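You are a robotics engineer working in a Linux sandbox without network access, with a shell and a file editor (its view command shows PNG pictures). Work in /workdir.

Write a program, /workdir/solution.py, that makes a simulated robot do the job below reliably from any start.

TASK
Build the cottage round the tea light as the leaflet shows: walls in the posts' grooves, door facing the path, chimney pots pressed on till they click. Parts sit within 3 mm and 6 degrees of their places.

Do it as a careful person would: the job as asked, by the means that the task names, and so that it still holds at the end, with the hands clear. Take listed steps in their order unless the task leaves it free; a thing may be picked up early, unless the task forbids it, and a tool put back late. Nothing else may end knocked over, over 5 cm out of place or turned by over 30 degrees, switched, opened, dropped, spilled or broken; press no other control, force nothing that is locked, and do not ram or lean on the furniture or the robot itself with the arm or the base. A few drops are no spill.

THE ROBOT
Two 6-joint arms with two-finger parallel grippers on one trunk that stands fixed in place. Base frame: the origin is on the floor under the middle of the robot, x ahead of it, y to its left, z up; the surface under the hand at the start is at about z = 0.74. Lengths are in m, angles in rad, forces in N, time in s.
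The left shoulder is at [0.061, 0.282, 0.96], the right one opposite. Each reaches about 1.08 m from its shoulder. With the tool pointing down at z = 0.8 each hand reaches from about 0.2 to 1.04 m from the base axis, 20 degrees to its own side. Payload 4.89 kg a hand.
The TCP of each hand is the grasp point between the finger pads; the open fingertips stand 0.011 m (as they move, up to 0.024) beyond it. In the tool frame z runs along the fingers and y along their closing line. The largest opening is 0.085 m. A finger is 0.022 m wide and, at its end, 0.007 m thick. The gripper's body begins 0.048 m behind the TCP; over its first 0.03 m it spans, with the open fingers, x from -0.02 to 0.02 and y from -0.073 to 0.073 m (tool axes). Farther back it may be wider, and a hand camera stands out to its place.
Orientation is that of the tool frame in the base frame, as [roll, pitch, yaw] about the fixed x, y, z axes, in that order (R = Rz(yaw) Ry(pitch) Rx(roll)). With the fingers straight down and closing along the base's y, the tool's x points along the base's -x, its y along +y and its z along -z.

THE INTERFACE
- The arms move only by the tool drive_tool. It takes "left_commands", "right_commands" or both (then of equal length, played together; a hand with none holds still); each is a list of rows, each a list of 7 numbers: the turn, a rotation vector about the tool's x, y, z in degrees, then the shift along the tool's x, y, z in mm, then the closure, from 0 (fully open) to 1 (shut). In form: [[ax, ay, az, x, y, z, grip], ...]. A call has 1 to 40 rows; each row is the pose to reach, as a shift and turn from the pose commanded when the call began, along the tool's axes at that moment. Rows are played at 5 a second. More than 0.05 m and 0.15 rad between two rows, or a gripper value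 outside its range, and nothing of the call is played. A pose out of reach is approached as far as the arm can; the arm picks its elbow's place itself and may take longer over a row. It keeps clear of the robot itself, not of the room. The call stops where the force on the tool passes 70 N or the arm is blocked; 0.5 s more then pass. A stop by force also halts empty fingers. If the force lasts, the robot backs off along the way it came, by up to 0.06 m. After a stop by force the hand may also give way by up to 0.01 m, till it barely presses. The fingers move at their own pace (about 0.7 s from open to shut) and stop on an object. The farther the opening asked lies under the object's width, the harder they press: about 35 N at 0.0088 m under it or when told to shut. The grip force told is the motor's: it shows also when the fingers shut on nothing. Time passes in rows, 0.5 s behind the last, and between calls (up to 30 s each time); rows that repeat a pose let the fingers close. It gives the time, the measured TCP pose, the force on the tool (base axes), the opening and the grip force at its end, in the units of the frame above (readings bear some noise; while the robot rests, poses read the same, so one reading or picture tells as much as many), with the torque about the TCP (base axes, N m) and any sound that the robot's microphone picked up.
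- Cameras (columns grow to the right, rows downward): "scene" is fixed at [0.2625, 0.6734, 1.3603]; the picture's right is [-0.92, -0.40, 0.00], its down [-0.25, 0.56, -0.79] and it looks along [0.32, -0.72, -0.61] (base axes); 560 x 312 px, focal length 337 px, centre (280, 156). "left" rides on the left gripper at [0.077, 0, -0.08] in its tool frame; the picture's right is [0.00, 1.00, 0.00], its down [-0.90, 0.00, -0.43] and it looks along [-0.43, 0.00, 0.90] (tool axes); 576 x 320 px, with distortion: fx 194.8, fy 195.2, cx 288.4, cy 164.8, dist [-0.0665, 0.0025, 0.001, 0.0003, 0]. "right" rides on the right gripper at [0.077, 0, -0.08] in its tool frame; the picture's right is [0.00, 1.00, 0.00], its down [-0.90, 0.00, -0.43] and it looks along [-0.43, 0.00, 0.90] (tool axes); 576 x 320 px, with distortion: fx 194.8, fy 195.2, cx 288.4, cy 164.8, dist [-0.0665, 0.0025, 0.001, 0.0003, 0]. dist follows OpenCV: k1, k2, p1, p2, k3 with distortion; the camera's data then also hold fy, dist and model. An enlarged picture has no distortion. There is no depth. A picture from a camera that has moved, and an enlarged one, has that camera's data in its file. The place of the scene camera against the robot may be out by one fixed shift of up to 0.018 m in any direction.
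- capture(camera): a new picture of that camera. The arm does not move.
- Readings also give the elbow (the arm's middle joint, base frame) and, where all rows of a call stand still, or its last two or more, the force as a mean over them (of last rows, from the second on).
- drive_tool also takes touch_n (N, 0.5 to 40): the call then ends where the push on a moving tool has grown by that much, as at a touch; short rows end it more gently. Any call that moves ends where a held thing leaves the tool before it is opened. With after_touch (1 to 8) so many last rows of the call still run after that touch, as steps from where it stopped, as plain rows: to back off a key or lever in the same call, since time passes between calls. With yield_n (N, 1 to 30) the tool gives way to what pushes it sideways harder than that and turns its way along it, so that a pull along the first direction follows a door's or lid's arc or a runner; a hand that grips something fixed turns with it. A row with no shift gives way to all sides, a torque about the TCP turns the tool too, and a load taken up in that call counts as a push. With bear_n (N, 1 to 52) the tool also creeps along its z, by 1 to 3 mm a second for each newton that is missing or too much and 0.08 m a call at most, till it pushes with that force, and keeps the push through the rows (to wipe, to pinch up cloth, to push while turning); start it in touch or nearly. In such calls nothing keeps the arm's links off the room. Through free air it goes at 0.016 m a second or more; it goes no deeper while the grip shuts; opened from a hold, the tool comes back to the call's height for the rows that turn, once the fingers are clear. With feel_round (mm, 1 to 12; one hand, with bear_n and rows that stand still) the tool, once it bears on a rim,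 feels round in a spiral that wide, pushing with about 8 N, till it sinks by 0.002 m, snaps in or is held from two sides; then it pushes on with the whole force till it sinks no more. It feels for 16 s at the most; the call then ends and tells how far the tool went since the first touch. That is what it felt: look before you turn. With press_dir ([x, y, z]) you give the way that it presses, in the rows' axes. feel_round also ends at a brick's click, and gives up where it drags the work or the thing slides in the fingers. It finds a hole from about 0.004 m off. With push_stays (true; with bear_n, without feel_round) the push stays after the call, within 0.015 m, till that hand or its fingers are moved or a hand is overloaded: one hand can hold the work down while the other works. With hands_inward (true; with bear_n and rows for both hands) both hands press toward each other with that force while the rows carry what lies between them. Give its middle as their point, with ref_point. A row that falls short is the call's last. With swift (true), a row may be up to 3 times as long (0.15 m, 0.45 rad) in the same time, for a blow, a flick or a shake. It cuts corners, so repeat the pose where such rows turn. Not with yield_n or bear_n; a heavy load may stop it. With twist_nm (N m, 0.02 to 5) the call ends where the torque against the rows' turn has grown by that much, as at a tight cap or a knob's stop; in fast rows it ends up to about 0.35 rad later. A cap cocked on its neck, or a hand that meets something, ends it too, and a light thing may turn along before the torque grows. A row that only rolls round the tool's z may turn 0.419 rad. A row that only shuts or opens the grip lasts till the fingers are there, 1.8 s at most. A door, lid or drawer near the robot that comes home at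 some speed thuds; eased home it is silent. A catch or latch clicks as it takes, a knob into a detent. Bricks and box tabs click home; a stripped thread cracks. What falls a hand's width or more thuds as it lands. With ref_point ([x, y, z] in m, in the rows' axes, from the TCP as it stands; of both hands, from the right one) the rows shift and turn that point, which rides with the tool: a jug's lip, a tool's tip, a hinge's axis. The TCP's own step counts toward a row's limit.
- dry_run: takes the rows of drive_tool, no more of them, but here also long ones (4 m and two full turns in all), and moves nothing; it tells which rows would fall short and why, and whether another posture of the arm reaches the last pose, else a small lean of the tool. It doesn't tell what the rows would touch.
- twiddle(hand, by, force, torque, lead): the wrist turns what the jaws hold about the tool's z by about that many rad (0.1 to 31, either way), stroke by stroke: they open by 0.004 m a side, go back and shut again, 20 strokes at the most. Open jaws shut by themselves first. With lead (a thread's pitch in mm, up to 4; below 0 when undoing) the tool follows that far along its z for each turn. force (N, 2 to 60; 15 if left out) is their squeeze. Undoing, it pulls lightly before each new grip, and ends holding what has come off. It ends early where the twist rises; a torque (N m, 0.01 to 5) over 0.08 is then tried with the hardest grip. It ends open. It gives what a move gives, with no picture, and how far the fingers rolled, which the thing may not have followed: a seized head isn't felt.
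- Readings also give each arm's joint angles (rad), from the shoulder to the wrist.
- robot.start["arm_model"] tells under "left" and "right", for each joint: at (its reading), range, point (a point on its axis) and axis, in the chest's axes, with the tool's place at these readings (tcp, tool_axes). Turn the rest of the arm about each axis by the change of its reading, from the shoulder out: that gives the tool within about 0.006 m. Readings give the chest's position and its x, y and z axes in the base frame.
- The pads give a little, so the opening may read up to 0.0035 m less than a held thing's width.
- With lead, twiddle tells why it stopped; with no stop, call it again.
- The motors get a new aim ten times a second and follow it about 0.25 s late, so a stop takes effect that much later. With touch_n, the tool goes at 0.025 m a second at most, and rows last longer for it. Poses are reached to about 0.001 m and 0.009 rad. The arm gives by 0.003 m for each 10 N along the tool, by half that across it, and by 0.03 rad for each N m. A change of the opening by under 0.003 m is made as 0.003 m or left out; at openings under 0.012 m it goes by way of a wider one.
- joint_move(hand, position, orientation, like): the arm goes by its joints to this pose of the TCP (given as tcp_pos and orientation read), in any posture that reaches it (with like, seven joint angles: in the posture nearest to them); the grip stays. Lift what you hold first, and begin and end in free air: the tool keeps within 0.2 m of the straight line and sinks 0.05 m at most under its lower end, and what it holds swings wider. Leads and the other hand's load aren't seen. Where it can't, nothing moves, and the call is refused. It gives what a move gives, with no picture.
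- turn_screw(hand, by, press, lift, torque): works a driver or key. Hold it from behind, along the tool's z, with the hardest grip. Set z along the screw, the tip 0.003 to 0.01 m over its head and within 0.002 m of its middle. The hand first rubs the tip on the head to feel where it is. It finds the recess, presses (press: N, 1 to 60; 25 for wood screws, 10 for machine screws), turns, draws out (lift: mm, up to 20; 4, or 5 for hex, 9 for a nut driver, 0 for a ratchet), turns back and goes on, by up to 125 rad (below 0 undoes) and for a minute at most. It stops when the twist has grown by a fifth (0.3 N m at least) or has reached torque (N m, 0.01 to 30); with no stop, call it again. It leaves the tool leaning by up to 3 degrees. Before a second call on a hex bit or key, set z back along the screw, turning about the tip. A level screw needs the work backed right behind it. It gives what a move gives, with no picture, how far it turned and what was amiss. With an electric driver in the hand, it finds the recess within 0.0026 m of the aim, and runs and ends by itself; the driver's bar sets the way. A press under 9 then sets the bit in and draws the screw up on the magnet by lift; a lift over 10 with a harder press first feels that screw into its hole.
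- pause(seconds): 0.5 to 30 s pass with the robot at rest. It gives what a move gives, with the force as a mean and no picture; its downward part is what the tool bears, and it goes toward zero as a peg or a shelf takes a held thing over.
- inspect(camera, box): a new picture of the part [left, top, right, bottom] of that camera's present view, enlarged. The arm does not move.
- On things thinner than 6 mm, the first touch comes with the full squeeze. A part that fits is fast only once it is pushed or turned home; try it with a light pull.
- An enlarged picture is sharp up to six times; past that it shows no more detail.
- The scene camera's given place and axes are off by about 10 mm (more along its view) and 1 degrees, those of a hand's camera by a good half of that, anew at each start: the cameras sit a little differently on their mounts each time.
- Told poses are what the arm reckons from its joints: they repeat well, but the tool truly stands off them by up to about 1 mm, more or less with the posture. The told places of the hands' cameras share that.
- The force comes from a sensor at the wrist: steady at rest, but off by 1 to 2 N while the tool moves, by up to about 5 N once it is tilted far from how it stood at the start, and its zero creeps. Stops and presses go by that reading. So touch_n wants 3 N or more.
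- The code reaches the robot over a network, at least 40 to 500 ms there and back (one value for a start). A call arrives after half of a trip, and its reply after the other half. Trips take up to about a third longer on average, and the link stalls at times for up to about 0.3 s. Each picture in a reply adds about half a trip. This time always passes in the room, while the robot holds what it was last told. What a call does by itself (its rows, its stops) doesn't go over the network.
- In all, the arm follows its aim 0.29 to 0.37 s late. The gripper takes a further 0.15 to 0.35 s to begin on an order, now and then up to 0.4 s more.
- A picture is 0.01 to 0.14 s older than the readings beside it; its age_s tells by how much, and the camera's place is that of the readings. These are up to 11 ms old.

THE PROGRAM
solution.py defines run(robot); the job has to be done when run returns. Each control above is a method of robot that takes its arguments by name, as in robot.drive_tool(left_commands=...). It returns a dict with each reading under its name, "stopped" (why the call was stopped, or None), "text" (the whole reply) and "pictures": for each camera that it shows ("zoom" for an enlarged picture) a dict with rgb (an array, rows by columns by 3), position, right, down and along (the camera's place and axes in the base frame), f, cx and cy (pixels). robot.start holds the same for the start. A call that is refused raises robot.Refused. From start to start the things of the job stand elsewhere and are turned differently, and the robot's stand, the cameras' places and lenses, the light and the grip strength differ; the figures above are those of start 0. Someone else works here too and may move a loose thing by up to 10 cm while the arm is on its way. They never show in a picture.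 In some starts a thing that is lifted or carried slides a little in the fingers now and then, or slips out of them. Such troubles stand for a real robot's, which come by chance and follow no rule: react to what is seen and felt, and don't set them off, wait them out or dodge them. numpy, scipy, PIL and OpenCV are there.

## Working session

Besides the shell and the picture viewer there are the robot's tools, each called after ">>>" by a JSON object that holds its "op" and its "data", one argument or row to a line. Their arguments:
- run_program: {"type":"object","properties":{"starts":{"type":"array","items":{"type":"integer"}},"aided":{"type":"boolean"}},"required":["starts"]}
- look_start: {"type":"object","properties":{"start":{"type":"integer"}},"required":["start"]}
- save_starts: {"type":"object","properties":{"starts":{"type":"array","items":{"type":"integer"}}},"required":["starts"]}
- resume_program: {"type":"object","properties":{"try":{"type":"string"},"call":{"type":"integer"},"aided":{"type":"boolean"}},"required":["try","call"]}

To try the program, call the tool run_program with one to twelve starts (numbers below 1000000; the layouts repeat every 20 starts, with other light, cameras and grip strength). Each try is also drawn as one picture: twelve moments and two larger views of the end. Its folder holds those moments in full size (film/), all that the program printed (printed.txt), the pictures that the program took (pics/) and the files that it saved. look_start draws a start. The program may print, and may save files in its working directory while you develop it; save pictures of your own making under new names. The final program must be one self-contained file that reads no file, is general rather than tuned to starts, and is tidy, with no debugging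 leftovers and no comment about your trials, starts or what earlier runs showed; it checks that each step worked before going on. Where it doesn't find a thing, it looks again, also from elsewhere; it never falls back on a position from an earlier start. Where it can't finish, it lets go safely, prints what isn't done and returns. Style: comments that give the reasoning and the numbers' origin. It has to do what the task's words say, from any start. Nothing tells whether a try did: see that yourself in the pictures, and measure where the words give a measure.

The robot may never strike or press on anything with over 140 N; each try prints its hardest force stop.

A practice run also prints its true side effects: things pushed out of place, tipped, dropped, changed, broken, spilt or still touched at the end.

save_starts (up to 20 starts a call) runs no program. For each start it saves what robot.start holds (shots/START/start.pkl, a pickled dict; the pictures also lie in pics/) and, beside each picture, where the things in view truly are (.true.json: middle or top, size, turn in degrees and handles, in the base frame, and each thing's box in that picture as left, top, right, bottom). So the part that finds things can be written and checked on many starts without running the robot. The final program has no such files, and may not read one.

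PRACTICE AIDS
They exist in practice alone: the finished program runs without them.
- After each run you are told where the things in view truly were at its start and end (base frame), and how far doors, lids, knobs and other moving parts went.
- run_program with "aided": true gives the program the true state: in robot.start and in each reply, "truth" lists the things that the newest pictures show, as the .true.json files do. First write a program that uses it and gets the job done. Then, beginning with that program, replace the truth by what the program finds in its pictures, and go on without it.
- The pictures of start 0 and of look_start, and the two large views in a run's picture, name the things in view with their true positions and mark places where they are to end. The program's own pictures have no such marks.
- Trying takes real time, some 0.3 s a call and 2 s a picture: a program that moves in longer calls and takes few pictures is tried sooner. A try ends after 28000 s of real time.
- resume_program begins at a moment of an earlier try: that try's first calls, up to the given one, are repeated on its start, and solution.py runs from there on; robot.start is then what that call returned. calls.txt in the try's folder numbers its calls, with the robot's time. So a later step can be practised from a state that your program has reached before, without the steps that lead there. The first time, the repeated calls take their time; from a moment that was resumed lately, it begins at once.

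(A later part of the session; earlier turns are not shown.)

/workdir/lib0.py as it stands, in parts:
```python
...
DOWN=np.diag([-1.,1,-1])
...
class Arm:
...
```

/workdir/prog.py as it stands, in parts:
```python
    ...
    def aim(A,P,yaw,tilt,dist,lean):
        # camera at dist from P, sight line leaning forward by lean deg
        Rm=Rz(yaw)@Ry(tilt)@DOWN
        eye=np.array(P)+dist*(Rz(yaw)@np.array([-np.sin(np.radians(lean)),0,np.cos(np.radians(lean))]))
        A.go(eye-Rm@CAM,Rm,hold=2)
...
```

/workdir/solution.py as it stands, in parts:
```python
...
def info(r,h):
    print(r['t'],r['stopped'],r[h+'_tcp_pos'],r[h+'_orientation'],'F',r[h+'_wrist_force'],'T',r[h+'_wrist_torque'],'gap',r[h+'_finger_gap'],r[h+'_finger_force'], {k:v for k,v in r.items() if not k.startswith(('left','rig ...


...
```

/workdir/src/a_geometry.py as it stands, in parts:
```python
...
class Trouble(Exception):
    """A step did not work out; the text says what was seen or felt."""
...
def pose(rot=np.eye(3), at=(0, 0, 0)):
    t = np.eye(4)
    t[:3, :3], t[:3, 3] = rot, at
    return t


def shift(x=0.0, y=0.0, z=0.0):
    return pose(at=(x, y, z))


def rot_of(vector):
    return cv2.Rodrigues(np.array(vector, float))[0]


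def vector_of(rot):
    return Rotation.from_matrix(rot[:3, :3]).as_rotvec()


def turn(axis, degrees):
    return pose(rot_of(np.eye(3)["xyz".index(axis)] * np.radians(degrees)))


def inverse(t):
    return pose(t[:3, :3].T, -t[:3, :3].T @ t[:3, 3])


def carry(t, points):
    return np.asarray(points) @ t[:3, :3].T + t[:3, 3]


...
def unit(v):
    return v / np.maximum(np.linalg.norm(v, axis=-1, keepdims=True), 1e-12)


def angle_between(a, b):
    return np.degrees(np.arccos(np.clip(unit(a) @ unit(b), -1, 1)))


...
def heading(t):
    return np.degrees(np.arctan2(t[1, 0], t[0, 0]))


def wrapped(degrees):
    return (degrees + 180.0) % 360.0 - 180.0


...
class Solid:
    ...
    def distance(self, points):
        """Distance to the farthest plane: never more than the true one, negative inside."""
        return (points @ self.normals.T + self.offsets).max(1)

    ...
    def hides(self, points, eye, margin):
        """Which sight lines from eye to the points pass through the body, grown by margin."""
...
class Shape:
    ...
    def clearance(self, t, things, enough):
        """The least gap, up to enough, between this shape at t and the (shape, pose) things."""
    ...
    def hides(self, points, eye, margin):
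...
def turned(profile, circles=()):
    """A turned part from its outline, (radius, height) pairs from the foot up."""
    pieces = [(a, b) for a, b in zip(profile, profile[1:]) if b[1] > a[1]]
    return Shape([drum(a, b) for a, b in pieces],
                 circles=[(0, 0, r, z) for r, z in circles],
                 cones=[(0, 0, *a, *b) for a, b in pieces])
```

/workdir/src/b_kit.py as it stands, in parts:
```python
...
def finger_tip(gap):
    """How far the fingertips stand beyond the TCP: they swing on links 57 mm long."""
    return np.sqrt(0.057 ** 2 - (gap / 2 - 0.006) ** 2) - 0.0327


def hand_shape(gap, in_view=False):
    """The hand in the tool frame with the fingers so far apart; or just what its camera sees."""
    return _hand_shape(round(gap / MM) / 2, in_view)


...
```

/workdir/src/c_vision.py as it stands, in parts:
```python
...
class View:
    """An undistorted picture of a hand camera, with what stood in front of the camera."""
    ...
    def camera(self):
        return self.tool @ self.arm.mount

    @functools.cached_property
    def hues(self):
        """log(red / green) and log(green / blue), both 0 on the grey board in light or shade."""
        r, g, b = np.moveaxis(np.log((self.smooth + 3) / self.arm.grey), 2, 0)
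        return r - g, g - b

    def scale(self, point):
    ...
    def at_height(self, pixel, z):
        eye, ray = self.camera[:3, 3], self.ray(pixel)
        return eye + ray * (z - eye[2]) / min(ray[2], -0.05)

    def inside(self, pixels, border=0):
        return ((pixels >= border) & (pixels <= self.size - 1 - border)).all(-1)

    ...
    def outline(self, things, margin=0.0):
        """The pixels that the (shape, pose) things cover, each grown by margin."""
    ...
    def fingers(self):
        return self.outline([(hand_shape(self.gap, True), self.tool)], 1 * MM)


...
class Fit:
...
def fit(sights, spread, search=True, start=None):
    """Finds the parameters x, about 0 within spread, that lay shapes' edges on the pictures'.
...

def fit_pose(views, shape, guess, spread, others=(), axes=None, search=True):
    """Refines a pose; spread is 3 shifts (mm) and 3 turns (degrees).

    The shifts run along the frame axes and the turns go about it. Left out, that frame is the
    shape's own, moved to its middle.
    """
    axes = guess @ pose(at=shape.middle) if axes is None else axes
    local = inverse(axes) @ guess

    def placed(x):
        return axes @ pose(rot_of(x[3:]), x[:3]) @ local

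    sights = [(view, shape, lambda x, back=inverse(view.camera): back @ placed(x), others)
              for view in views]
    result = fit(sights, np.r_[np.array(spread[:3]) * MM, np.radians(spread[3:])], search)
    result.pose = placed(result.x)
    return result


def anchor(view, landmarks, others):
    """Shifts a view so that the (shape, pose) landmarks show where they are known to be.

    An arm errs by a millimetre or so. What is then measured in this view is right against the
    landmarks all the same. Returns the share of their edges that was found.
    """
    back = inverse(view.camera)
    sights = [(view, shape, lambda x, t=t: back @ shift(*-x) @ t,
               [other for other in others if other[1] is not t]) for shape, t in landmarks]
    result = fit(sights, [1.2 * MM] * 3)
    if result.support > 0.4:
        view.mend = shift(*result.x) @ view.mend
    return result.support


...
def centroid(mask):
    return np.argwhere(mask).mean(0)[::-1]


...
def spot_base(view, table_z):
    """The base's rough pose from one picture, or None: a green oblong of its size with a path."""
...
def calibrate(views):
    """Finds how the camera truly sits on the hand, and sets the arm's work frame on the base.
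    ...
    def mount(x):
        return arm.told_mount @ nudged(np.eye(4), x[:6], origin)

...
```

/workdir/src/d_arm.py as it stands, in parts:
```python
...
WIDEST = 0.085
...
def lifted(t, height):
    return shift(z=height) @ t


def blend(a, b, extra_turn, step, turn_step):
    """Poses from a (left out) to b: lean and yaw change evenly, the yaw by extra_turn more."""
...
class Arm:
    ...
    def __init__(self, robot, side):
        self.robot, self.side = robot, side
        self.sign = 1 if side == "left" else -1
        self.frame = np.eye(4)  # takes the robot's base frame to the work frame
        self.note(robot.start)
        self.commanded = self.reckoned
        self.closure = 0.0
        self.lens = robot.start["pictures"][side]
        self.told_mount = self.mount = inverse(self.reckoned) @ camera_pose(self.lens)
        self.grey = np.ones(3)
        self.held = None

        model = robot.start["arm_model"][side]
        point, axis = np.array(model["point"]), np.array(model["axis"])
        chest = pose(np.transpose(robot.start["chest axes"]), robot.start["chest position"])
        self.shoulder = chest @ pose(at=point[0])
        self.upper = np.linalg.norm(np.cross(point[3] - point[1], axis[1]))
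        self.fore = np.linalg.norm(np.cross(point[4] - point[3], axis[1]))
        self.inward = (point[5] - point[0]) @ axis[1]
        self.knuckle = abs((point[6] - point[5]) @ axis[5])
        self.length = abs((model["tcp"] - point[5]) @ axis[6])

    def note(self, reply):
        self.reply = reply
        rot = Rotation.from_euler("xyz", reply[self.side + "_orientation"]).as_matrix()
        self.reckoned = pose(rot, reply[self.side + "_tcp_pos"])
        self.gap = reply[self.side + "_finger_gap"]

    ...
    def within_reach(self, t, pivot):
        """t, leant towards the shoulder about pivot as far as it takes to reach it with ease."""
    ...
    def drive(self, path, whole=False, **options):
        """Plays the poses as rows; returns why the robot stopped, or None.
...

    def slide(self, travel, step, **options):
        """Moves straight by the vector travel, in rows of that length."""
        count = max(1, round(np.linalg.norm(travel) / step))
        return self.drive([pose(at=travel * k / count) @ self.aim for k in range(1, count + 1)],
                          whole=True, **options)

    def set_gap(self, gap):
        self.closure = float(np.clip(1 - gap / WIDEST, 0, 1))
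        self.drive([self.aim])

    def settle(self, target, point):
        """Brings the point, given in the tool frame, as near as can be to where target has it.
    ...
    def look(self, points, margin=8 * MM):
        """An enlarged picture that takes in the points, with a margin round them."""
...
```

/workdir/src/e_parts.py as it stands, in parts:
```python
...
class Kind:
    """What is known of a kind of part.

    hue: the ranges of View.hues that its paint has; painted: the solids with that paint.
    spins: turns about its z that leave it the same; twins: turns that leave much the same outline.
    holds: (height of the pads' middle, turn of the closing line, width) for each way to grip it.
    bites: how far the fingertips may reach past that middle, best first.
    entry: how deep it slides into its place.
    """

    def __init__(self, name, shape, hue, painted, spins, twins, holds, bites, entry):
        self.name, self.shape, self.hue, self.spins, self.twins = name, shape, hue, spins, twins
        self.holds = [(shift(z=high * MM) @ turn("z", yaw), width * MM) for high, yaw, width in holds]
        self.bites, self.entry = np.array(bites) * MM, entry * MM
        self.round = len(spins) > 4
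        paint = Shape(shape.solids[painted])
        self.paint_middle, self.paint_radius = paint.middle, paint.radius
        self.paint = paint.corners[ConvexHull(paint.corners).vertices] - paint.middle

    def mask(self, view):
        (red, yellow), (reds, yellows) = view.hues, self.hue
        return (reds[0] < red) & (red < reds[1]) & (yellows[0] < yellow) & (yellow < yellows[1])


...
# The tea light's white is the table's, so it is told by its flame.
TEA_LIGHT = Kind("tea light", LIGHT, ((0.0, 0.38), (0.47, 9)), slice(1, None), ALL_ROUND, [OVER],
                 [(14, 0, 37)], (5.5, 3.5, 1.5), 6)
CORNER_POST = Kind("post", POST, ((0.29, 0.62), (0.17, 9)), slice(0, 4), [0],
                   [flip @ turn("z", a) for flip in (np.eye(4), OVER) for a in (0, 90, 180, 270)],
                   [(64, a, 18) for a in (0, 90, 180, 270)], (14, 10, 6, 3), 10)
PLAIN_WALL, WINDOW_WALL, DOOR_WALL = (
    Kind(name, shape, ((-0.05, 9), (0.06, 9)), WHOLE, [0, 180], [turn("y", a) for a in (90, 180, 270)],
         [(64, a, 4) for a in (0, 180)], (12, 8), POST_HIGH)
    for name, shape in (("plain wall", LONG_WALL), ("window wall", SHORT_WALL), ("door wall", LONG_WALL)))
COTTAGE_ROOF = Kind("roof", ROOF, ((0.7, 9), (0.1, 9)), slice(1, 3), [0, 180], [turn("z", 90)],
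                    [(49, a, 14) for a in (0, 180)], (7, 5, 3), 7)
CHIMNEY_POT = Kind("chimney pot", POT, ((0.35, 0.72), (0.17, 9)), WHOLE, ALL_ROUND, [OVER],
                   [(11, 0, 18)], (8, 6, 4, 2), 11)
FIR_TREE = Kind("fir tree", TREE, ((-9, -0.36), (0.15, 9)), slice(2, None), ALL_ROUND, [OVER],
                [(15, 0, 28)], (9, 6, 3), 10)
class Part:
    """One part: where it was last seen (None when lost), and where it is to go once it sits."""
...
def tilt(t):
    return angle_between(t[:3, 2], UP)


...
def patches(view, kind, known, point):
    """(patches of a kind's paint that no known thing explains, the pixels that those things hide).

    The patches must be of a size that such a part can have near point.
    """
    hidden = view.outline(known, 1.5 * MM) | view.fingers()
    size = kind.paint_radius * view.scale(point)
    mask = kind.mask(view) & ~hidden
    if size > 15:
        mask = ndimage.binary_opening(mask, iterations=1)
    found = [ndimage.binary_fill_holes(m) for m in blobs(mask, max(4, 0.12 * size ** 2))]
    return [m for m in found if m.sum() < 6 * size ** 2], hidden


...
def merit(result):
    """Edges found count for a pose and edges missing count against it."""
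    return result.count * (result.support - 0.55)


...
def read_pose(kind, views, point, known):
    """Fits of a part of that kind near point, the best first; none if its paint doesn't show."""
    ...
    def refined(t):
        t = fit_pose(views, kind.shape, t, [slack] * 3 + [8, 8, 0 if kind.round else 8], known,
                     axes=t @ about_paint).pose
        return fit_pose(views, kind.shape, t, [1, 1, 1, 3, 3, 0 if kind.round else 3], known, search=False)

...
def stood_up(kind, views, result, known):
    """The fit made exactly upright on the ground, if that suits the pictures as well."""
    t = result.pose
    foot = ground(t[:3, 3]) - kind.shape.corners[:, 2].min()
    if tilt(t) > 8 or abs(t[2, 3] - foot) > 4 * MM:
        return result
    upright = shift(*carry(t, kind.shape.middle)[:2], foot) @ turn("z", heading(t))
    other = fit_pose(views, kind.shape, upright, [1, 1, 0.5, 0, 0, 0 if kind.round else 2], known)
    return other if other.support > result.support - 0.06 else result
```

```bash
cd /workdir && python3 - <<'EOF'
p='src/c_vision.py'; s=open(p).read()
s=s.replace('''    def hues(self):
        """log(red / green) and log(green / blue), both 0 on the grey board in light or shade."""
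        r, g, b = np.moveaxis(np.log((self.smooth + 3) / self.arm.grey), 2, 0)
        return r - g, g - b
''','''    def colour(self):
        """Hue (0 red, 90 yellow, 135 green) and strength, which is 0 on the board, lit or not."""
        r, g, b = np.moveaxis(np.log((self.smooth + 3) / self.arm.grey), 2, 0)
        return np.degrees(np.arctan2(g - b, r - g)), np.hypot(r - g, g - b)
''')
open(p,'w').write(s)
p='src/e_parts.py'; s=open(p).read()
s=s.replace('hue: the ranges of View.hues that its paint has; painted: the solids with that paint.','colour: least and greatest hue and least strength of its paint; painted: the solids with it.')
s=s.replace('def __init__(self, name, shape, hue, painted','def __init__(self, name, shape, colour, painted').replace('self.name, self.shape, self.hue, self.spins, self.twins = name, shape, hue, spins, twins','self.name, self.shape, self.colour, self.spins, self.twins = name, shape, colour, spins, twins')
s=s.replace('''        (red, yellow), (reds, yellows) = view.hues, self.hue
        return (reds[0] < red) & (red < reds[1]) & (yellows[0] < yellow) & (yellow < yellows[1])
''','''        hue, strength = view.colour
        return (self.colour[0] < hue) & (hue < self.colour[1]) & (strength > self.colour[2])
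''')
s=s.replace('((0.0, 0.38), (0.47, 9))','(57, 100, 0.4)').replace('((0.29, 0.62), (0.17, 9))','(30, 64, 0.3)').replace('((-0.05, 9), (0.06, 9))','(10, 100, 0.07)').replace('((0.7, 9), (0.1, 9))','(5, 33, 0.55)').replace('((0.35, 0.72), (0.17, 9))','(25, 56, 0.33)').replace('((-9, -0.36), (0.15, 9))','(125, 170, 0.4)')
s=s.replace('''    return [m for m in found if m.sum() < 6 * size ** 2], hidden
''','''    return [m for m in found if np.ptp(np.argwhere(m), axis=0).max() < 3.2 * size + 2], hidden
''')
open(p,'w').write(s)
EOF
python3 t4.py | awk '{ if ($0 ~ /NONE/ || $0 ~ /sup 0.[0-6]/ || $0 ~ /paint 0.[0-8]/) print }'
cat > src/f_room.py <<'EOF'


# ---------------------------------------------------------------- the room: what is where, and ways through it

HERE = np.eye(4)
FIXED = [(HOLDERS, HERE), (LEAFLET, HERE), (NEIGHBOURS, HERE)]
HOUSE = np.array([HOUSE_X, 0, POST_HIGH]) * MM
ROW, TURN_ROW = 0.04, 7.5  # m and degrees a row in free air; the robot allows 0.05 and 8.6


def view_pose(arm, point, yaw, lean, distance, pitch=None):
    """The tool pose from which the camera sees point from so far, looking along yaw.

    The sight line leans by lean from the vertical. The fingers fill the picture from 34 degrees
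    off the tool's axis, so for a flatter sight line the tool is pitched too.
    """
    pitch = min(0, 30 - lean) if pitch is None else pitch
    t = turn("z", yaw) @ turn("y", pitch) @ DOWN
    eye = point + distance * (turn("z", yaw) @ turn("y", -lean))[:3, 2]
    return arm.within_reach(pose(t[:3, :3], eye - t[:3, :3] @ arm.mount[:3, 3]), point)


def vantage(arm):
    """Where an idle arm waits: clear of the other, with a slanting view of the cottage."""
    return view_pose(arm, HOUSE, -55 * arm.sign, 55, 0.43)


class Room:
    """The parts, the fixed things and both arms; moves the arms without touching any of them."""

    def __init__(self, robot):
        self.robot = robot
        self.left, self.right = self.arms = Arm(robot, "left"), Arm(robot, "right")
        self.parts = []

    def other(self, arm):
        return self.right if arm is self.left else self.left

    def things(self, *but):
        """Everything above the table that is known, as (shape, pose)."""
        return FIXED + [(part.kind.shape, part.pose) for part in self.parts
                        if part.pose is not None and part not in but]

    def nearest_arm(self, point):
        return min(self.arms, key=lambda arm: np.linalg.norm((arm.frame @ arm.shoulder)[:3, 3] - point))

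    def leeway(self, arm, t, gap, things, enough, load=None, rival=None):
        """The least room, up to enough, round the hand at t; -1 if the arm can't be there.

        load is the (shape, pose in the tool frame) that it carries, rival the other hand's pose.
        """
        def body(of, at):
            posture = of.posture(at)
            hand = carry(at, [(0, 0, -0.03), (0, 0, -0.1), (0, 0, -0.17), (0.05, 0, -0.1)])
            return posture and (posture[2], np.vstack([posture[2], hand]))

        mine, theirs = body(arm, t), body(self.other(arm), self.other(arm).tool if rival is None else rival)
        if not mine or theirs and np.linalg.norm(mine[1][:, None] - theirs[1], axis=2).min() < 2.2 * LINK_RADIUS:
            return -1.0
        things = [(TABLE, HERE)] + things
        for shape, at in things:
            links = carry(inverse(at), mine[0])
            if (np.linalg.norm(links - shape.middle, axis=1).min() < shape.radius + LINK_RADIUS
                    and min(solid.distance(links).min() for solid in shape.solids) < LINK_RADIUS):
                return -1.0
        if load:
            enough = load[0].clearance(t @ load[1], things, enough)
        return hand_shape(gap).clearance(t, things, enough)

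    def route(self, arm, goal):
        """Rows up, over and down to goal at the lowest height that is clear; None if none is."""
        start, things = arm.aim, self.things(arm.held and arm.held[0])
        load = arm.held and (arm.held[0].kind.shape, arm.held[1])

        def free(a, b, extra_turn, needed):
            return all(self.leeway(arm, t, arm.gap, things, needed, load) >= needed
                       for t in blend(a, b, extra_turn, 0.012, 5))

        def rows(*legs):
            # The arm follows a third of a second late, so a corner's row is repeated.
            found = []
            for a, b, extra_turn in legs:
                if not np.allclose(a, b, atol=1e-5):
                    found += blend(a, b, extra_turn, ROW, TURN_ROW) + [b]
            return found

        turns = 0, 360 * np.sign(wrapped(heading(start @ DOWN) - heading(goal @ DOWN)))
        for extra_turn in turns:
            if free(start, goal, extra_turn, 15 * MM):
                return rows((start, goal, extra_turn))
        for height in max(start[2, 3], goal[2, 3]) + np.arange(0, 0.26, 0.02):
            tops = [lifted(t, height - t[2, 3]) for t in (start, goal)]
            for extra_turn in turns:
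                if (free(*tops, extra_turn, 12 * MM) and free(lifted(start, 10 * MM), tops[0], 0, 1 * MM)
                        and free(tops[1], goal, 0, 1 * MM)):
                    return rows((start, tops[0], 0), (*tops, extra_turn), (tops[1], goal, 0))
        return None

    def travel(self, arm, goal):
        """Takes the hand to goal, by way of a place high up near the robot if there's no other."""
        if arm is not None and not self.waiting(self.other(arm)) and self.other(arm).held is None:
            self.rest(self.other(arm))
        self.go(arm, goal)

    def go(self, arm, goal):
        path = self.route(arm, goal)
        if path is None:
            raise Trouble(f"no clear way for the {arm.side} hand")
        stopped = arm.drive(path)
        if stopped:
            raise Trouble(f"the {arm.side} hand was stopped: {stopped}")

    def waiting(self, arm):
        return np.allclose(arm.aim, vantage(arm), atol=0.01)

    def rest(self, arm):
        if not self.waiting(arm):
            self.go(arm, vantage(arm))

    def observe(self, arm, points, lean, distance, earlier=(), but=(), margin=8 * MM):
        """A picture of the points from the handiest free side, well apart from earlier views."""
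        points = np.atleast_2d(points)
        middle, things = points.mean(0), self.things(*but)
        options = []
        for yaw, farther in itertools.product(range(-180, 180, 30), (0, 0.05, 0.12)):
            t = view_pose(arm, middle, yaw, lean, distance + farther)
            if t is None:
                continue
            eye = carry(t, arm.mount[:3, 3])
            alike = [angle_between(eye - middle, view.camera[:3, 3] - middle) for view in earlier]
            hidden = np.zeros(len(points), bool)
            for shape, at in things:
                hidden |= shape.hides(carry(inverse(at), points), carry(inverse(at), eye), -1 * MM)
            cost = (np.linalg.norm(vector_of(inverse(arm.aim) @ t)) + abs(arm.posture(t)[1]) / 150
                    + 12 * hidden.mean() + 20 * farther + sum(max(0, 40 - a) / 6 for a in alike))
            options.append((cost, t))
        for _, t in sorted(options, key=lambda option: option[0]):
            if self.leeway(arm, t, arm.gap, self.things(), 20 * MM, rival=vantage(self.other(arm))) >= 20 * MM:
                self.travel(arm, t)
                return arm.look(points, margin)
        raise Trouble(f"the {arm.side} camera finds no place to look from")
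EOF
cat > src/g_search.py <<'EOF'


# ---------------------------------------------------------------- finding the base and the parts

SURE = 0.6  # share of a part's edges that a true fit finds; false ones stay under a half


def find_base(room):
    """Looks for the base from above, then has each arm take its own measure of it."""
    table_z = 0.74  # given; the pictures then correct it
    arm, base = room.right, None

    def overhead(arm, x, y):
        high = lifted(arm.aim, max(0.0, table_z + 0.38 - arm.aim[2, 3]))
        goal = shift(x, y, table_z + 0.38) @ DOWN
        arm.drive(blend(arm.aim, high, 0, ROW, TURN_ROW) + blend(high, goal, 0, ROW, TURN_ROW) + [goal])

    overhead(room.left, 0.45, 0.45)
    for x, y in ((0.62, -0.12), (0.5, -0.05), (0.72, -0.1), (0.55, -0.35), (0.6, 0.12)):
        overhead(arm, x, y)
        base = spot_base(arm.look([(x, y, table_z)], margin=1.0), table_z)
        if base is not None:
            break
    else:
        raise Trouble("the cottage's base is nowhere to be seen")
    room.left.frame = room.right.frame = inverse(base)

    # Four views with the hand turned and pitched differently pin down the camera's mount.
    whole = BASE.corners
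    for arm in (room.left, room.right):
        views = []
        for tries_left, extra in enumerate((0, 15, -15)[::-1]):
            pass
        for extra in (0, 20, -20):
            for yaw, lean, pitch in ((0, 42, -25), (70 * arm.sign, 15, 0), (0, 15, 20), (-80 * arm.sign, 15, 0)):
                room.travel(arm, view_pose(arm, np.zeros(3), yaw + extra, lean, 0.26, pitch))
                views.append(arm.look(whole, 25 * MM))
            try:
                calibrate(views)
                break
            except Trouble as trouble:
                if extra < 0:
                    raise trouble
                views = []
        if arm is room.left:
            room.right.frame = room.left.frame
            find_walls(room, arm)
    find_posts(room, room.right)


def corners_of(shape, poses):
    return np.vstack([carry(t, shape.corners) for t in poses])


def find_posts(room, arm):
    """Reads from the grooves in their tops how the posts in the rack are turned."""
    places = [pose(at=np.array(p) * MM) for p in RACK]
    others = [(POST, t) for t in places]
    for pair in (places[:2], places[2:]):
        tops = [carry(t, (0, 0, POST_HIGH * MM)) for t in pair]
        view = room.observe(arm, tops, 8, 0.17, margin=30 * MM)
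        for t in pair:
            near = room.things() + [other for other in others if other[1] is not t]
            fits = [fit_pose([view], POST, t @ turn("z", yaw), [1, 1, 0.5, 0, 0, 2], near)
                    for yaw in (0, 90, 180, 270)]
            best = max(fits, key=merit)
            note("post", best.pose, [round(merit(f)) for f in fits], best.support)
            room.parts.append(Part(CORNER_POST, best.pose if best.support > SURE else None))


def red_share(view, shape, t, known):
    """How much of a wall's face is painted red, as the door is."""
    face = view.outline([(shape, t)], -1.5 * MM) & ~view.fingers()
    hue, strength = view.colour
    return (face & (hue < 38) & (strength > 0.7)).sum() / max(face.sum(), 1)


def find_walls(room, arm):
    """Tells the walls in the slots apart by their length and by the red door."""
    places = [pose(at=np.array(p) * MM) @ turn("z", 90) for p in SLOTS]
    found = []
    for pair in (places[:2], places[2:]):
        points = corners_of(LONG_WALL, pair)
        room.travel(arm, view_pose(arm, points.mean(0), 0, 25, 0.25))
        view = arm.look(points)
        for t in pair:
            near = FIXED + [(LONG_WALL, other) for other in places if other is not t]
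            fits = {shape: fit_pose([view], shape, t, [3, 0.7, 0.5, 1, 0, 1], near)
                    for shape in (LONG_WALL, SHORT_WALL)}
            shape = max(fits, key=lambda s: fits[s].support)
            red = red_share(view, shape, fits[shape].pose, near)
            note("wall", fits[shape].pose, [round(f.support, 2) for f in fits.values()], red)
            if fits[shape].support > SURE:
                kind = WINDOW_WALL if shape is SHORT_WALL else DOOR_WALL if red > 0.05 else PLAIN_WALL
                found.append(Part(kind, fits[shape].pose))
    for kind in (PLAIN_WALL, WINDOW_WALL, WINDOW_WALL, DOOR_WALL):
        part = next((p for p in found if p.kind is kind and p not in room.parts), None)
        room.parts.append(part or Part(kind))


def study(room, part, point):
    """Looks closely at a point from two sides or more; True if the part is there."""
    kind, arm = part.kind, room.nearest_arm(point)
    reach = kind.shape.radius + 12 * MM
    points = point + 0.5 * kind.paint_radius * np.vstack([np.eye(3)[:2], -np.eye(3)[:2]])
    known, views = room.things(part), []
    for lean in (10, 38, 38, 45):
        views.append(room.observe(arm, points, lean, 0.19 + 0.7 * reach, views, [part], reach))
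        if len(views) == 1:
            found, _ = patches(views[0], kind, known, point)
            if not found:
                return False
            continue
        fits = read_pose(kind, views, point, known)
        if not fits:
            views.pop()
            continue
        best = fits[0]
        rivals = [f for f in fits if not alike(kind, f.pose, best.pose)]
        note("study", kind.name, best.pose, best.support, [round(merit(f)) for f in [best] + rivals[:1]])
        if best.support > SURE and (not rivals or merit(rivals[0]) < 0.7 * merit(best)):
            part.pose = stood_up(kind, views, best, known).pose
            return True
        if best.support < 0.45 and len(views) > 2:
            break
    return False


def alike(kind, a, b):
    """Whether two poses of a part are turned much the same, as far as one can tell."""
    return any(np.linalg.norm(vector_of(inverse(a) @ b @ turn("z", spin))) < 0.3 for spin in kind.spins)


# Patches of the table that the camera takes in one by one: middle (mm) and the yaw to look along.
STATIONS = [((-150, -270), 0), ((40, -270), 0), ((-150, 230), 0), ((40, 230), 0),
            ((-40, 0), 60), ((-40, 0), -60), ((-40, -330), -60), ((-40, -330), 60),
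            ((-40, 300), 60), ((-40, 300), -60), ((-330, -250), 0), ((-330, 250), 0)]


def search(room, wanted, near=None):
    """Looks over the table, from near outwards, till all the wanted parts are found."""
    stations = [(np.array([*xy, BOARD_Z]) * MM, yaw) for xy, yaw in STATIONS]
    if near is not None:
        stations = [(near, 0)] + sorted(stations, key=lambda s: np.linalg.norm(s[0] - near))
    for part in wanted:
        part.pose = None
    for middle, yaw in stations:
        arm = room.nearest_arm(middle)
        t = view_pose(arm, middle, yaw, 12, 0.38)
        if t is None or room.leeway(arm, t, arm.gap, room.things(), 0.02, rival=vantage(room.other(arm))) < 0.02:
            continue
        room.travel(arm, t)
        view = arm.look(middle, 0.165)
        for part in wanted:
            if part.pose is not None:
                continue
            kind = part.kind
            for patch in patches(view, kind, room.things(), middle)[0][:4]:
                point = view.at_height(centroid(patch), BOARD_Z * MM + kind.paint_middle[2])
                whole = view.inside(np.argwhere(patch)[:, ::-1], 2).all() or kind.paint_radius > 0.04
                if whole and abs(point[1]) < 0.5 and point[0] < 0.2 and study(room, part, point):
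                    break
        if all(part.pose is not None for part in wanted):
            return True
    return False
EOF
```

```text
9_46  chimney pot  err [-2.1 -0.4 -0.1] tilt 0.0/0 sup 0.58 merit 8 rival -11 paint 1.00 t 0.5 
9_46  chimney pot  err [-2.2  1.5 -0.3] tilt 89.7/90 sup 0.68 merit 30 rival -4 paint 1.00 t 0.4 
9_91  fir tree     err [ 0.3 -0.7 -0.1] tilt 106.2/107 sup 0.77 merit 39 rival -11 paint 0.89 t 0.5 
9_157 fir tree     err [-1.1  0.1  0.1] tilt 106.5/107 sup 0.74 merit 37 rival -7 paint 0.82 t 0.5 
```

```bash
cd /workdir && python3 - <<'EOF'
p='src/c_vision.py'; s=open(p).read()
a=s.index('def fit_pose'); b=s.index('def anchor')
s=s[:a]+'''def fit_pose(views, shape, guess, spread, others=(), axes=None, give=0.0):
    """Refines a pose; spread is 3 shifts (mm) and 3 turns (degrees).

    The shifts run along the frame axes and the turns go about it; left out, that is the shape's
    own frame moved to its middle. give (mm) is how far each later view may be off the first.
    """
    axes = guess @ pose(at=shape.middle) if axes is None else axes
    local = inverse(axes) @ guess

    def placed(x):
        return axes @ pose(rot_of(x[3:6]), x[:3]) @ local

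    def seen(back, i, x):
        return back @ shift(*x[3 + 3 * i:6 + 3 * i] * (i > 0)) @ placed(x)

    sights = [(view, shape, functools.partial(seen, inverse(view.camera), i), others)
              for i, view in enumerate(views)]
    result = fit(sights, np.r_[np.array(spread[:3]) * MM, np.radians(spread[3:]),
                               [give * MM] * (3 * len(views) - 3)])
    result.pose = placed(result.x)
    return result


'''+s[b:]
open(p,'w').write(s)
p='src/e_parts.py'; s=open(p).read()
s=s.replace("[1, 1, 1, 3, 3, 0 if kind.round else 3], known, search=False)","[0.7, 0.7, 0.7, 2, 2, 0 if kind.round else 2], known, give=0.4)")
s=s.replace("[1, 1, 0.5, 0, 0, 0 if kind.round else 2], known)","[1, 1, 0.5, 0, 0, 0 if kind.round else 2], known, give=0.4)")
open(p,'w').write(s)
p='src/g_search.py'; s=open(p).read()
s=s.replace('''        for tries_left, extra in enumerate((0, 15, -15)[::-1]):
            pass
''','')
open(p,'w').write(s)
EOF
cat > src/h_grasp.py <<'EOF'


# ---------------------------------------------------------------- choosing a grasp

# Pitches of the hand about the closing line. At 14, 27 and 45 degrees a vertical push runs
# evenly over the motors' 1 mm steps.
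PITCHES = (0, 14, -14, 26.5, -26.5, 37, -37, 45, -45, 53, -53, 63.5, -63.5)
SNUG = 1.2 * MM  # least room for the fingertips over the ground and round the part
LET_GO = 10 * MM  # how much wider than the part the fingers open to leave it
HOVER = 8 * MM  # how far over its place a part is held to be lined up
RETREAT = 45 * MM


class Grasp:
    """Which arm takes a part how: grip is the part's pose in the tool frame, start and seat are
    the part's poses, turned about its axis to suit that grip."""

    def __init__(self, arm, grip, width, opening, start, seat, cost):
        self.arm, self.grip, self.width, self.opening = arm, grip, width, opening
        self.start, self.seat, self.cost = start, seat, cost


def way_up(t):
    """The steepest direction in which open fingers at t slide off what is between them."""
    return unit(UP - t[:3, 1] * t[2, 1])


def approach_height(kind, start, t, opening):
    """How far over t the fingertips are well clear of the part's top."""
    return (carry(start, kind.shape.corners)[:, 2].max() + 12 * MM
            - carry(t, hand_shape(opening, True).corners)[:, 2].min())


def strain(arm, t):
    """How awkward the tool pose t is for the arm; None if it won't do at all."""
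    lean = angle_between(t[:3, 2], -UP)
    posture = lean < 70 and abs(t[2, 1]) < 0.3 and arm.posture(t)
    if not posture:
        return None
    bend, roll, _ = posture
    return (lean / 25) ** 2 + 0.6 * (roll / 120) ** 2 + 6 * max(0, 0.65 - bend) + 12 * abs(t[2, 1])


def crowding(room, arm, kind, at, t, gaps, height, things):
    """How tight it is for the hand at t, and on its way up, beside the part at at; None if too tight."""
    rival, least = vantage(room.other(arm)), 8 * MM
    loose = [thing for thing in things if thing[0] is not HOLDERS]
    stops = [(t, gaps[0])] + [(pose(at=way_up(t) * h) @ t, gaps[1])
                              for h in np.linspace(0, height, 2 + int(height / 0.02))]
    for here, gap in stops:
        if (room.leeway(arm, here, gap, [(HOLDERS, HERE)], SNUG, rival=rival) < SNUG
                or hand_shape(max(gap, gaps[0] + 4 * MM)).clearance(here, [(kind.shape, at)], SNUG) < SNUG):
            return None
        least = room.leeway(arm, here, gap, loose, least, rival=rival, table=False)
        if least < 2 * MM:
            return None
    return 4 * (1 - least / (8 * MM)) ** 2


def choose_grasp(room, part, seats, things=None):
    """The easiest way to take the part and put it on one of the seats, or None."""
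    kind, start = part.kind, part.pose
    things = room.things(part) if things is None else things
    if kind.round and 2 < tilt(start) < 178:
        start = start @ turn("z", np.degrees(np.arctan2(start[2, 1], start[2, 0])))  # its y level
    starts = [start @ turn("z", spin) for spin in kind.spins]
    ends = [seat @ turn("z", spin) for seat in seats for spin in kind.spins]

    ways, options = [], []
    for arm, (hold, width), pitch, bite in itertools.product(room.arms, kind.holds, PITCHES, kind.bites):
        hand = hold @ turn("y", pitch) @ DOWN @ shift(z=bite - finger_tip(width))
        picks, places = ([(i, cost) for i, t in enumerate(poses) if (cost := strain(arm, t @ hand)) is not None]
                         for poses in (starts, ends))
        own = 0.2 * (kind.bites[0] - bite) / MM + (arm is not room.nearest_arm(start[:3, 3]))
        for (i, a), (j, b) in itertools.product(picks, places):
            swing = 3 - np.trace(starts[i][:3, :3].T @ ends[j][:3, :3])
            options.append((own + a + b + 0.2 * swing, len(ways), i, j))
        ways.append((arm, hand, width))

    @functools.cache
    def at_pick(way, i):
        arm, hand, width = ways[way]
        t, found = starts[i] @ hand, []
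        for extra, fee in ((22 * MM, 0.0), (11 * MM, 1.0)):
            opening = min(width + extra, WIDEST)
            cost = crowding(room, arm, kind, starts[i], t, (width, opening),
                            approach_height(kind, starts[i], t, opening), things)
            if cost is not None:
                found.append((cost + fee, opening))
                if cost < 1:
                    break
        return min(found, default=None)

    @functools.cache
    def at_place(way, j):
        arm, hand, width = ways[way]
        return crowding(room, arm, kind, ends[j], ends[j] @ hand, (width, min(width + LET_GO, WIDEST)),
                        max(RETREAT, kind.entry + 2 * HOVER), things)

    best = None
    for cost, way, i, j in sorted(options):
        if best and cost >= best.cost:
            break
        if at_pick(way, i) is not None and at_place(way, j) is not None:
            cost += at_pick(way, i)[0] + at_place(way, j)
            if not best or cost < best.cost:
                arm, hand, width = ways[way]
                best = Grasp(arm, inverse(hand), width, at_pick(way, i)[1], starts[i], ends[j], cost)
    return best
EOF
python3 - <<'EOF'
p='/workdir/src/f_room.py'; s=open(p).read()
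s=s.replace("load=None, rival=None):","load=None, rival=None, table=True):").replace("things = [(TABLE, HERE)] + things\n","things = [(TABLE, HERE)] * table + things\n")
open(p,'w').write(s)
EOF
cat > src/i_job.py <<'EOF'


# ---------------------------------------------------------------- the job

class Gone(Trouble):
    """The part is not where it was thought to be."""


def upright_axes(t, shape):
    return pose(at=carry(t, shape.middle))


def pick(room, part, grasp):
    """Takes the part, after a last look from just above it."""
    arm, kind, hand = grasp.arm, part.kind, inverse(grasp.grip)
    t = grasp.start @ hand
    height = approach_height(kind, grasp.start, t, grasp.opening)
    arm.set_gap(grasp.opening)
    room.travel(arm, pose(at=way_up(t) * height) @ t)

    view = arm.look(carry(grasp.start, kind.shape.corners))
    seen = fit_pose([view], kind.shape, grasp.start, [1.5, 1.5, 0.3, 0.3, 0.3, 0.3 if kind.round else 1.5],
                    room.things(part), axes=upright_axes(grasp.start, kind.shape))
    note("last look", kind.name, seen.x, seen.support)
    if seen.support < SURE - 0.1:
        raise Gone(f"the {kind.name} has moved")
    t = seen.pose @ hand
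    arm.drive([arm.corrected(pose(at=way_up(t) * height) @ t)] * 2)
    if arm.slide(t[:3, 3] - arm.tool[:3, 3], 5 * MM, touch_n=5):
        short = arm.tool[2, 3] - t[2, 3]
        note("touched", short, arm.force)
        arm.slide(way_up(t) * (height if short > 3 * MM else 1 * MM), 10 * MM)
        if short > 3 * MM:
            raise Gone(f"the fingers met something on their way down to the {kind.name}")

    arm.set_gap(0.0)
    note("gripped", arm.gap, grasp.width, (inverse(t) @ arm.tool)[:3, 3], arm.force)
    if not -4 * MM < arm.gap - grasp.width < 2 * MM:
        arm.set_gap(grasp.opening)
        arm.slide(way_up(t) * height, 10 * MM)
        raise Gone(f"the fingers did not close on the {kind.name} as they should")
    arm.held, part.pose = (part, inverse(arm.tool) @ seen.pose), None
    arm.slide(UP * 25 * MM, 5 * MM)
    check_held(arm, grasp)


def check_held(arm, grasp):
    if arm.gap < grasp.width - 3.6 * MM:
        part, arm.held = arm.held[0], None
        raise Gone(f"the {part.kind.name} slipped out of the fingers")


def sight(room, arm, points, landmarks, others):
    """Pictures of the points from the working hand and from the idle one, both set on the landmarks."""
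    views = [arm.look(points), room.other(arm).look(points, 20 * MM)]
    for view in views:
        hand = [(hand_shape(arm.gap), arm.tool)] if view.arm is not arm else []
        support = anchor(view, landmarks, others + hand)
        note("anchor", view.mend[:3, 3], support)
    return views


def measure_grip(room, grasp, landmarks):
    """Finds how the part lies in the hand, as against the landmarks round its place."""
    arm = grasp.arm
    part, grip = arm.held
    shape = part.kind.shape
    points = np.vstack([carry(arm.tool @ grip, shape.corners), grasp.seat[:3, 3] + UP * part.kind.entry])
    views = sight(room, arm, points, landmarks, room.things() + [(shape, arm.tool @ grip)])
    tool = views[0].tool
    others = room.things() + [(hand_shape(arm.gap), tool)]
    # The pads fix the part across the closing line; along them it can slide and swing.
    for slid in (1.5, 6):
        seen = fit_pose(views, shape, tool @ grip, [slid, 0.4, slid, 0.5, 1.5 * slid, 0.5], others,
                        axes=tool @ shift(z=15 * MM), give=0.15)
        note("in hand", seen.x[:3], np.degrees(seen.x[3:6]), seen.support, seen.error[:3])
        if seen.support > SURE:
            break
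    else:
        raise Trouble(f"the {part.kind.name} can't be made out in the hand")
    arm.held = (part, inverse(arm.tool) @ seen.pose)


def push_home(room, grasp, landmarks):
    """Lines the held part up over its seat and slides it in, by feel."""
    arm, seat = grasp.arm, grasp.seat
    part = arm.held[0]
    kind = part.kind
    foot = np.array([0, 0, kind.shape.corners[:, 2].min()])

    def height():
        return (arm.tool @ arm.held[1])[2, 3] - seat[2, 3]

    def sink(to, step, touch_n):
        stopped = height() - to > 0.5 * MM and arm.slide(-UP * (height() - to), step, touch_n=touch_n)
        note("sink", to, height(), arm.force, arm.reply[arm.side + "_wrist_torque"], stopped)
        check_held(arm, grasp)
        return not stopped

    room.travel(arm, lifted(seat, kind.entry + HOVER) @ inverse(arm.held[1]))
    for attempt in range(6):
        check_held(arm, grasp)
        measure_grip(room, grasp, landmarks)
        grip = arm.held[1]
        arm.settle(lifted(seat, kind.entry + 3 * MM) @ inverse(grip), carry(grip, foot))
        note("lined up", carry(inverse(seat) @ arm.tool @ grip, foot), np.degrees(vector_of(inverse(seat) @ arm.tool @ grip)))
        if kind is CHIMNEY_POT:
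            sink(-10 * MM, 1 * MM, 33)
            note(arm.reply["text"][-200:])
        else:
            (sink(kind.entry - 4 * MM, 1 * MM, 3 if kind.entry > 0.02 else 5)
             and sink(4 * MM, 5 * MM, 8) and sink(-3 * MM, 1 * MM, 5))
        if height() < 2 * MM:
            return
        arm.slide(UP * (kind.entry + HOVER - height()), 5 * MM)
    raise Trouble(f"the {kind.name} does not go into its place")


def let_go(arm, width):
    part, grip = arm.held
    part.pose, arm.held = arm.tool @ grip, None
    arm.set_gap(min(width + LET_GO, WIDEST))
    arm.slide(way_up(arm.tool) * RETREAT, 10 * MM)


def confirm(room, arm, part, seat, landmarks):
    """Looks whether the part sits as it should, now that the fingers are off it."""
    shape = part.kind.shape
    part.pose = seat
    views = sight(room, arm, carry(seat, shape.corners), landmarks, room.things())
    seen = fit_pose(views, shape, seat, [1, 1, 2, 1, 1, 0 if part.kind.round else 2],
                    room.things(part) + [(hand_shape(arm.gap), arm.tool)], axes=seat, give=0.2)
    note("sits", part.kind.name, seen.x[:3], np.degrees(seen.x[3:6]), seen.support)
    if seen.support < SURE - 0.1 or np.abs(seen.x[:3]).max() > 2.2 * MM or np.abs(seen.x[3:6]).max() > np.radians(4.5):
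        raise Gone(f"the {part.kind.name} does not sit in its place")
    part.pose = seat @ pose(rot_of([0, 0, seen.x[5]]), (*seen.x[:2], 0))
    part.seated = True


def put(room, part, seats, landmarks):
    """Gets a part onto one of the seats, finding it anew if it has moved or fallen."""
    last = None
    for attempt in range(4):
        try:
            if part.pose is None and not search(room, [part], last):
                raise Trouble(f"the {part.kind.name} is nowhere to be seen")
            last = part.pose[:3, 3]
            grasp = choose_grasp(room, part, seats)
            if grasp is None:
                raise Trouble(f"the {part.kind.name} lies where the hands can't take it")
            note("grasp", part.kind.name, grasp.arm.side, grasp.cost, grasp.opening, np.degrees(vector_of(grasp.start @ inverse(grasp.grip) @ DOWN)), np.degrees(vector_of(grasp.seat @ inverse(grasp.grip) @ DOWN)))
            pick(room, part, grasp)
            push_home(room, grasp, landmarks)
            let_go(grasp.arm, grasp.width)
            confirm(room, grasp.arm, part, grasp.seat, landmarks)
            return
        except Gone as trouble:
            print(f"{trouble}; looking for it again")
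            part.pose = None
    raise Trouble(f"the {part.kind.name} could not be put in its place")


def measure_posts(room, arm, posts):
    """Each post has a little play in its socket, and the walls' grooves have less."""
    tops = np.array([carry(post.pose, (0, 0, POST_HIGH * MM)) for post in posts])
    view = room.observe(arm, tops, 5, 0.18, but=posts, margin=22 * MM)
    anchor(view, [(POST, post.pose) for post in posts], room.things())
    for post in posts:
        seen = fit_pose([view], POST, post.pose, [0.4, 0.4, 0, 0, 0, 2], room.things(post))
        note("post", seen.pose, seen.support)
        if seen.support > SURE:
            post.pose = seen.pose


def between(a, b):
    """The seat of a wall: midway between the grooves that two posts turn to each other."""
    ends = [min(carry(p.pose, [(6.5 * MM, 0, 0), (0, 6.5 * MM, 0)]),
                key=lambda groove: np.linalg.norm(groove - q.pose[:3, 3])) for p, q in ((a, b), (b, a))]
    along = ends[1] - ends[0]
    return pose(at=np.mean(ends, 0)) @ turn("z", np.degrees(np.arctan2(along[1], along[0])))


def build(room):
    find_base(room)
    light, roof, tree = Part(TEA_LIGHT), Part(COTTAGE_ROOF), Part(FIR_TREE)
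    pots = [Part(CHIMNEY_POT), Part(CHIMNEY_POT)]
    room.parts += [light, *pots, tree, roof]
    search(room, [part for part in room.parts if part.pose is None])
    base = [(BASE, HERE)]

    put(room, light, [shift(HOUSE_X * MM)], base)

    # The far posts go in first, and all with their grooves turned inwards.
    posts = [part for part in room.parts if part.kind is CORNER_POST][::-1]
    for post, (x, y), yaw in zip(posts, SOCKETS, (180, 90, -90, 0)):
        put(room, post, [shift(x * MM, y * MM) @ turn("z", yaw)], base)

    walls = [part for part in room.parts if part.kind in (PLAIN_WALL, WINDOW_WALL, DOOR_WALL)]
    for wall, (a, b) in zip(walls, ((0, 1), (1, 3), (0, 2), (2, 3))):
        measure_posts(room, room.left, posts)
        put(room, wall, [between(posts[a], posts[b])], [(POST, posts[i].pose) for i in (a, b)])

    put(room, roof, [shift(HOUSE_X * MM, 0, POST_HIGH * MM)], base + [(POST, post.pose) for post in posts])
    for pot, x in zip(pots, (1, -1)):
        x *= np.sign(roof.pose[0, 0])
        put(room, pot, [roof.pose @ shift(x * STUD_X * MM, 0, RIDGE_TOP * MM)], [(ROOF, roof.pose)])
    put(room, tree, [shift(*np.array(TREE_SOCKET) * MM)], base)


def run(robot):
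    room = Room(robot)
    try:
        build(room)
        print("The cottage is built.")
    except Trouble as trouble:
        print(f"Not finished: {trouble}.")
    for arm in room.arms:
        room.rest(arm)
EOF
python3 - <<'EOF'
p='/workdir/src/d_arm.py'; s=open(p).read()
s=s.replace('''    def slide(self''','''    def corrected(self, target):
        """What to command so that the tool reads target, given how far it is off its aim now."""
        return self.aim @ inverse(self.tool) @ target

    def slide(self''')
s=s.replace("def note(self, reply)","def read(self, reply)").replace("self.note(","self.read(")
open(p,'w').write(s)
EOF
cat > dev.py <<'EOF'


# ======== development hooks (never in the final program) ========
import pickle as _pk, time as _time, traceback as _tb
_REC = [None]
_NOTES = []
def _fmt(a):
    if isinstance(a, np.ndarray) and a.shape == (4, 4):
        return f"<{np.round(a[:3, 3] * 1000, 1).tolist()} yaw {heading(a):.1f} tilt {tilt(a):.1f}>"
    if isinstance(a, np.ndarray):
        return str(np.round(a * 1000, 2).tolist()) + 'm' if 0 < np.abs(a).max() < 0.02 else str(np.round(a, 2).tolist())
    if isinstance(a, (float, np.floating)):
        return f"{a * 1000:.1f}m" if abs(a) < 0.1 else f"{a:.2f}"
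    return str(a)
def note(*args):
    r = _REC[0]
    _NOTES.append((f"[{r.n} {r.t:.0f}s] " if r else "") + " ".join(_fmt(a) for a in args))
    if r is None: print(_NOTES[-1])
class Recorder:
    def __init__(s, robot):
        s._r = robot; s.start = robot.start; s.Refused = robot.Refused; s.log = []; s.n = 0; s.t = 0
        s._note('start', {}, robot.start)
    def _note(s, name, kw, r):
        q = dict(r); s.t = r.get('t', s.t)
        if 'pictures' in q:
            q['pictures'] = {c: {**p, 'rgb': cv2.imencode('.png', p['rgb'])[1]} for c, p in r['pictures'].items()}
        s.log.append((name, kw, q))
    def __getattr__(s, name):
        def call(**kw):
            r = getattr(s._r, name)(**kw); s.n += 1
            s._note(name, kw, r); return r
        return call
_run = run
_print = print
def print(*a):
    if _REC[0]: note("PRINT", *a)
    _print(*a)
def run(robot):
    _REC[0] = Recorder(robot)
    try:
        _run(_REC[0])
    except Exception:
        note(_tb.format_exc()); _print(_tb.format_exc()[-700:])
    finally:
        _pk.dump(_REC[0].log, open('log.pkl', 'wb')); open('notes.txt', 'w').write("\n".join(_NOTES) + "\n")
        _print('calls', _REC[0].n, 't', round(_REC[0].t), 'cpu', round(_time.process_time()))
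EOF
cat > build.sh <<'EOF'
#!/bin/bash
# build.sh dev|final
cd /workdir
if [ "$1" = final ]; then cat src/*.py | grep -vE '^\s*note\(' > solution.py; else cat src/*.py dev.py > solution.py; fi
python3 -m py_compile solution.py && wc -l solution.py
EOF
chmod +x build.sh; ./build.sh dev; python3 t4.py | awk '{ if ($0 ~ /NONE/ || $0 ~ /sup 0.[0-6]/ || $0 ~ /paint 0.[0-7]/|| $0 ~ /9_46/) print }'
```

```text
1712 solution.py
9_46  tea light    err [-3.4 -0.4 -1.3] tilt 29.9/30 sup 0.91 merit 68 rival -43 paint 0.94 t 0.8 
9_46  fir tree     err [-2.8 -0.7 -0.2] tilt 0.0/0 sup 0.93 merit 21 rival -37 paint 0.97 t 0.7 
9_46  chimney pot  err [-2.  -1.3  0.6] tilt 0.0/0 sup 0.81 merit 54 rival -7 paint 1.00 t 0.8 
9_46  chimney pot  err [-2.1  0.7  0. ] tilt 89.8/90 sup 0.79 merit 55 rival 15 paint 1.00 t 0.8 
9_46  roof         err [ 2.7  0.3 -1.1] tilt 0.0/0 sup 0.83 merit 78 rival -13 paint 0.97 t 1.1 yaw -0.5
```

>>> {"op": "run_program", "data": {
  "starts": [0],
  "aided": true
}}

```text
start 0: the program ran to its end; ended at 569 s after 363 calls; force stops 0; side effects: none; picture: runs/010_start0/film.png
truly, at the start (base frame, m): battery tea light middle [0.729, -0.184, 0.769], turned -36.0 degrees; grooved corner post middle [0.53, -0.13, 0.796], turned -90.0 degrees; grooved corner post middle [0.588, -0.13, 0.796], turned 0.0 degrees; grooved corner post middle [0.646, -0.13, 0.796], turned -180.0 degrees; grooved corner post middle [0.704, -0.13, 0.796], turned -90.0 degrees; plain wall middle [0.665, 0.168, 0.788], turned -90.0 degrees; window wall middle [0.51, 0.168, 0.788], turned -90.0 degrees; window wall middle [0.73, 0.168, 0.788], turned -90.0 degrees; door wall middle [0.585, 0.168, 0.788], turned -90.0 degrees; cottage roof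 middle [0.511, 0.309, 0.787], turned 50.0 degrees; fir tree middle [0.466, -0.346, 0.786], turned 101.0 degrees; chimney pot middle [0.531, -0.209, 0.762], turned 57.0 degrees; chimney pot middle [0.658, -0.096, 0.762], turned 163.0 degrees; folded blue t-shirt middle [0.58, 0.55, 0.771], turned -89.0 degrees; cottage base middle [0.62, 0.01, 0.761], turned -90.0 degrees; cottage project board middle [0.62, 0.01, 0.751], turned -90.0 degrees
truly, at the end (base frame, m): battery tea light middle [0.645, 0.01, 0.784], turned -7.0 degrees; grooved corner post middle [0.608, -0.036, 0.799], turned 0.0 degrees; grooved corner post middle [0.608, 0.056, 0.799], turned -90.0 degrees; grooved corner post middle [0.684, -0.036, 0.799], turned 90.0 degrees; grooved corner post middle [0.684, 0.056, 0.799], turned -180.0 degrees; plain wall middle [0.684, 0.009, 0.803], turned -90.0 degrees; window wall middle [0.647, -0.036, 0.803], turned 0.0 degrees; window wall middle [0.646, 0.056, 0.803], turned 0.0 degrees; door wall middle [0.608, 0.009, 0.803], turned -90.0 degrees; cottage roof middle [0.645, 0.009, 0.872], turned 90.0 degrees; fir tree middle [0.466, -0.346, 0.786], turned 101.0 degrees; chimney pot middle [0.689, 0.009, 0.909], turned 58.0 degrees; chimney pot middle [0.601, 0.009, 0.911], turned 129.0 degrees; cottage base middle [0.62, 0.01, 0.761], turned -90.0 degrees; cottage project board middle [0.62, 0.01, 0.751], turned -90.0 degrees; folded blue t-shirt middle [0.58, 0.55, 0.771], turned -89.0 degrees
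the chimney pot does not sit in its place; looking for it again
Not finished: the chimney pot is nowhere to be seen.
calls 363 t 569 cpu 29
```

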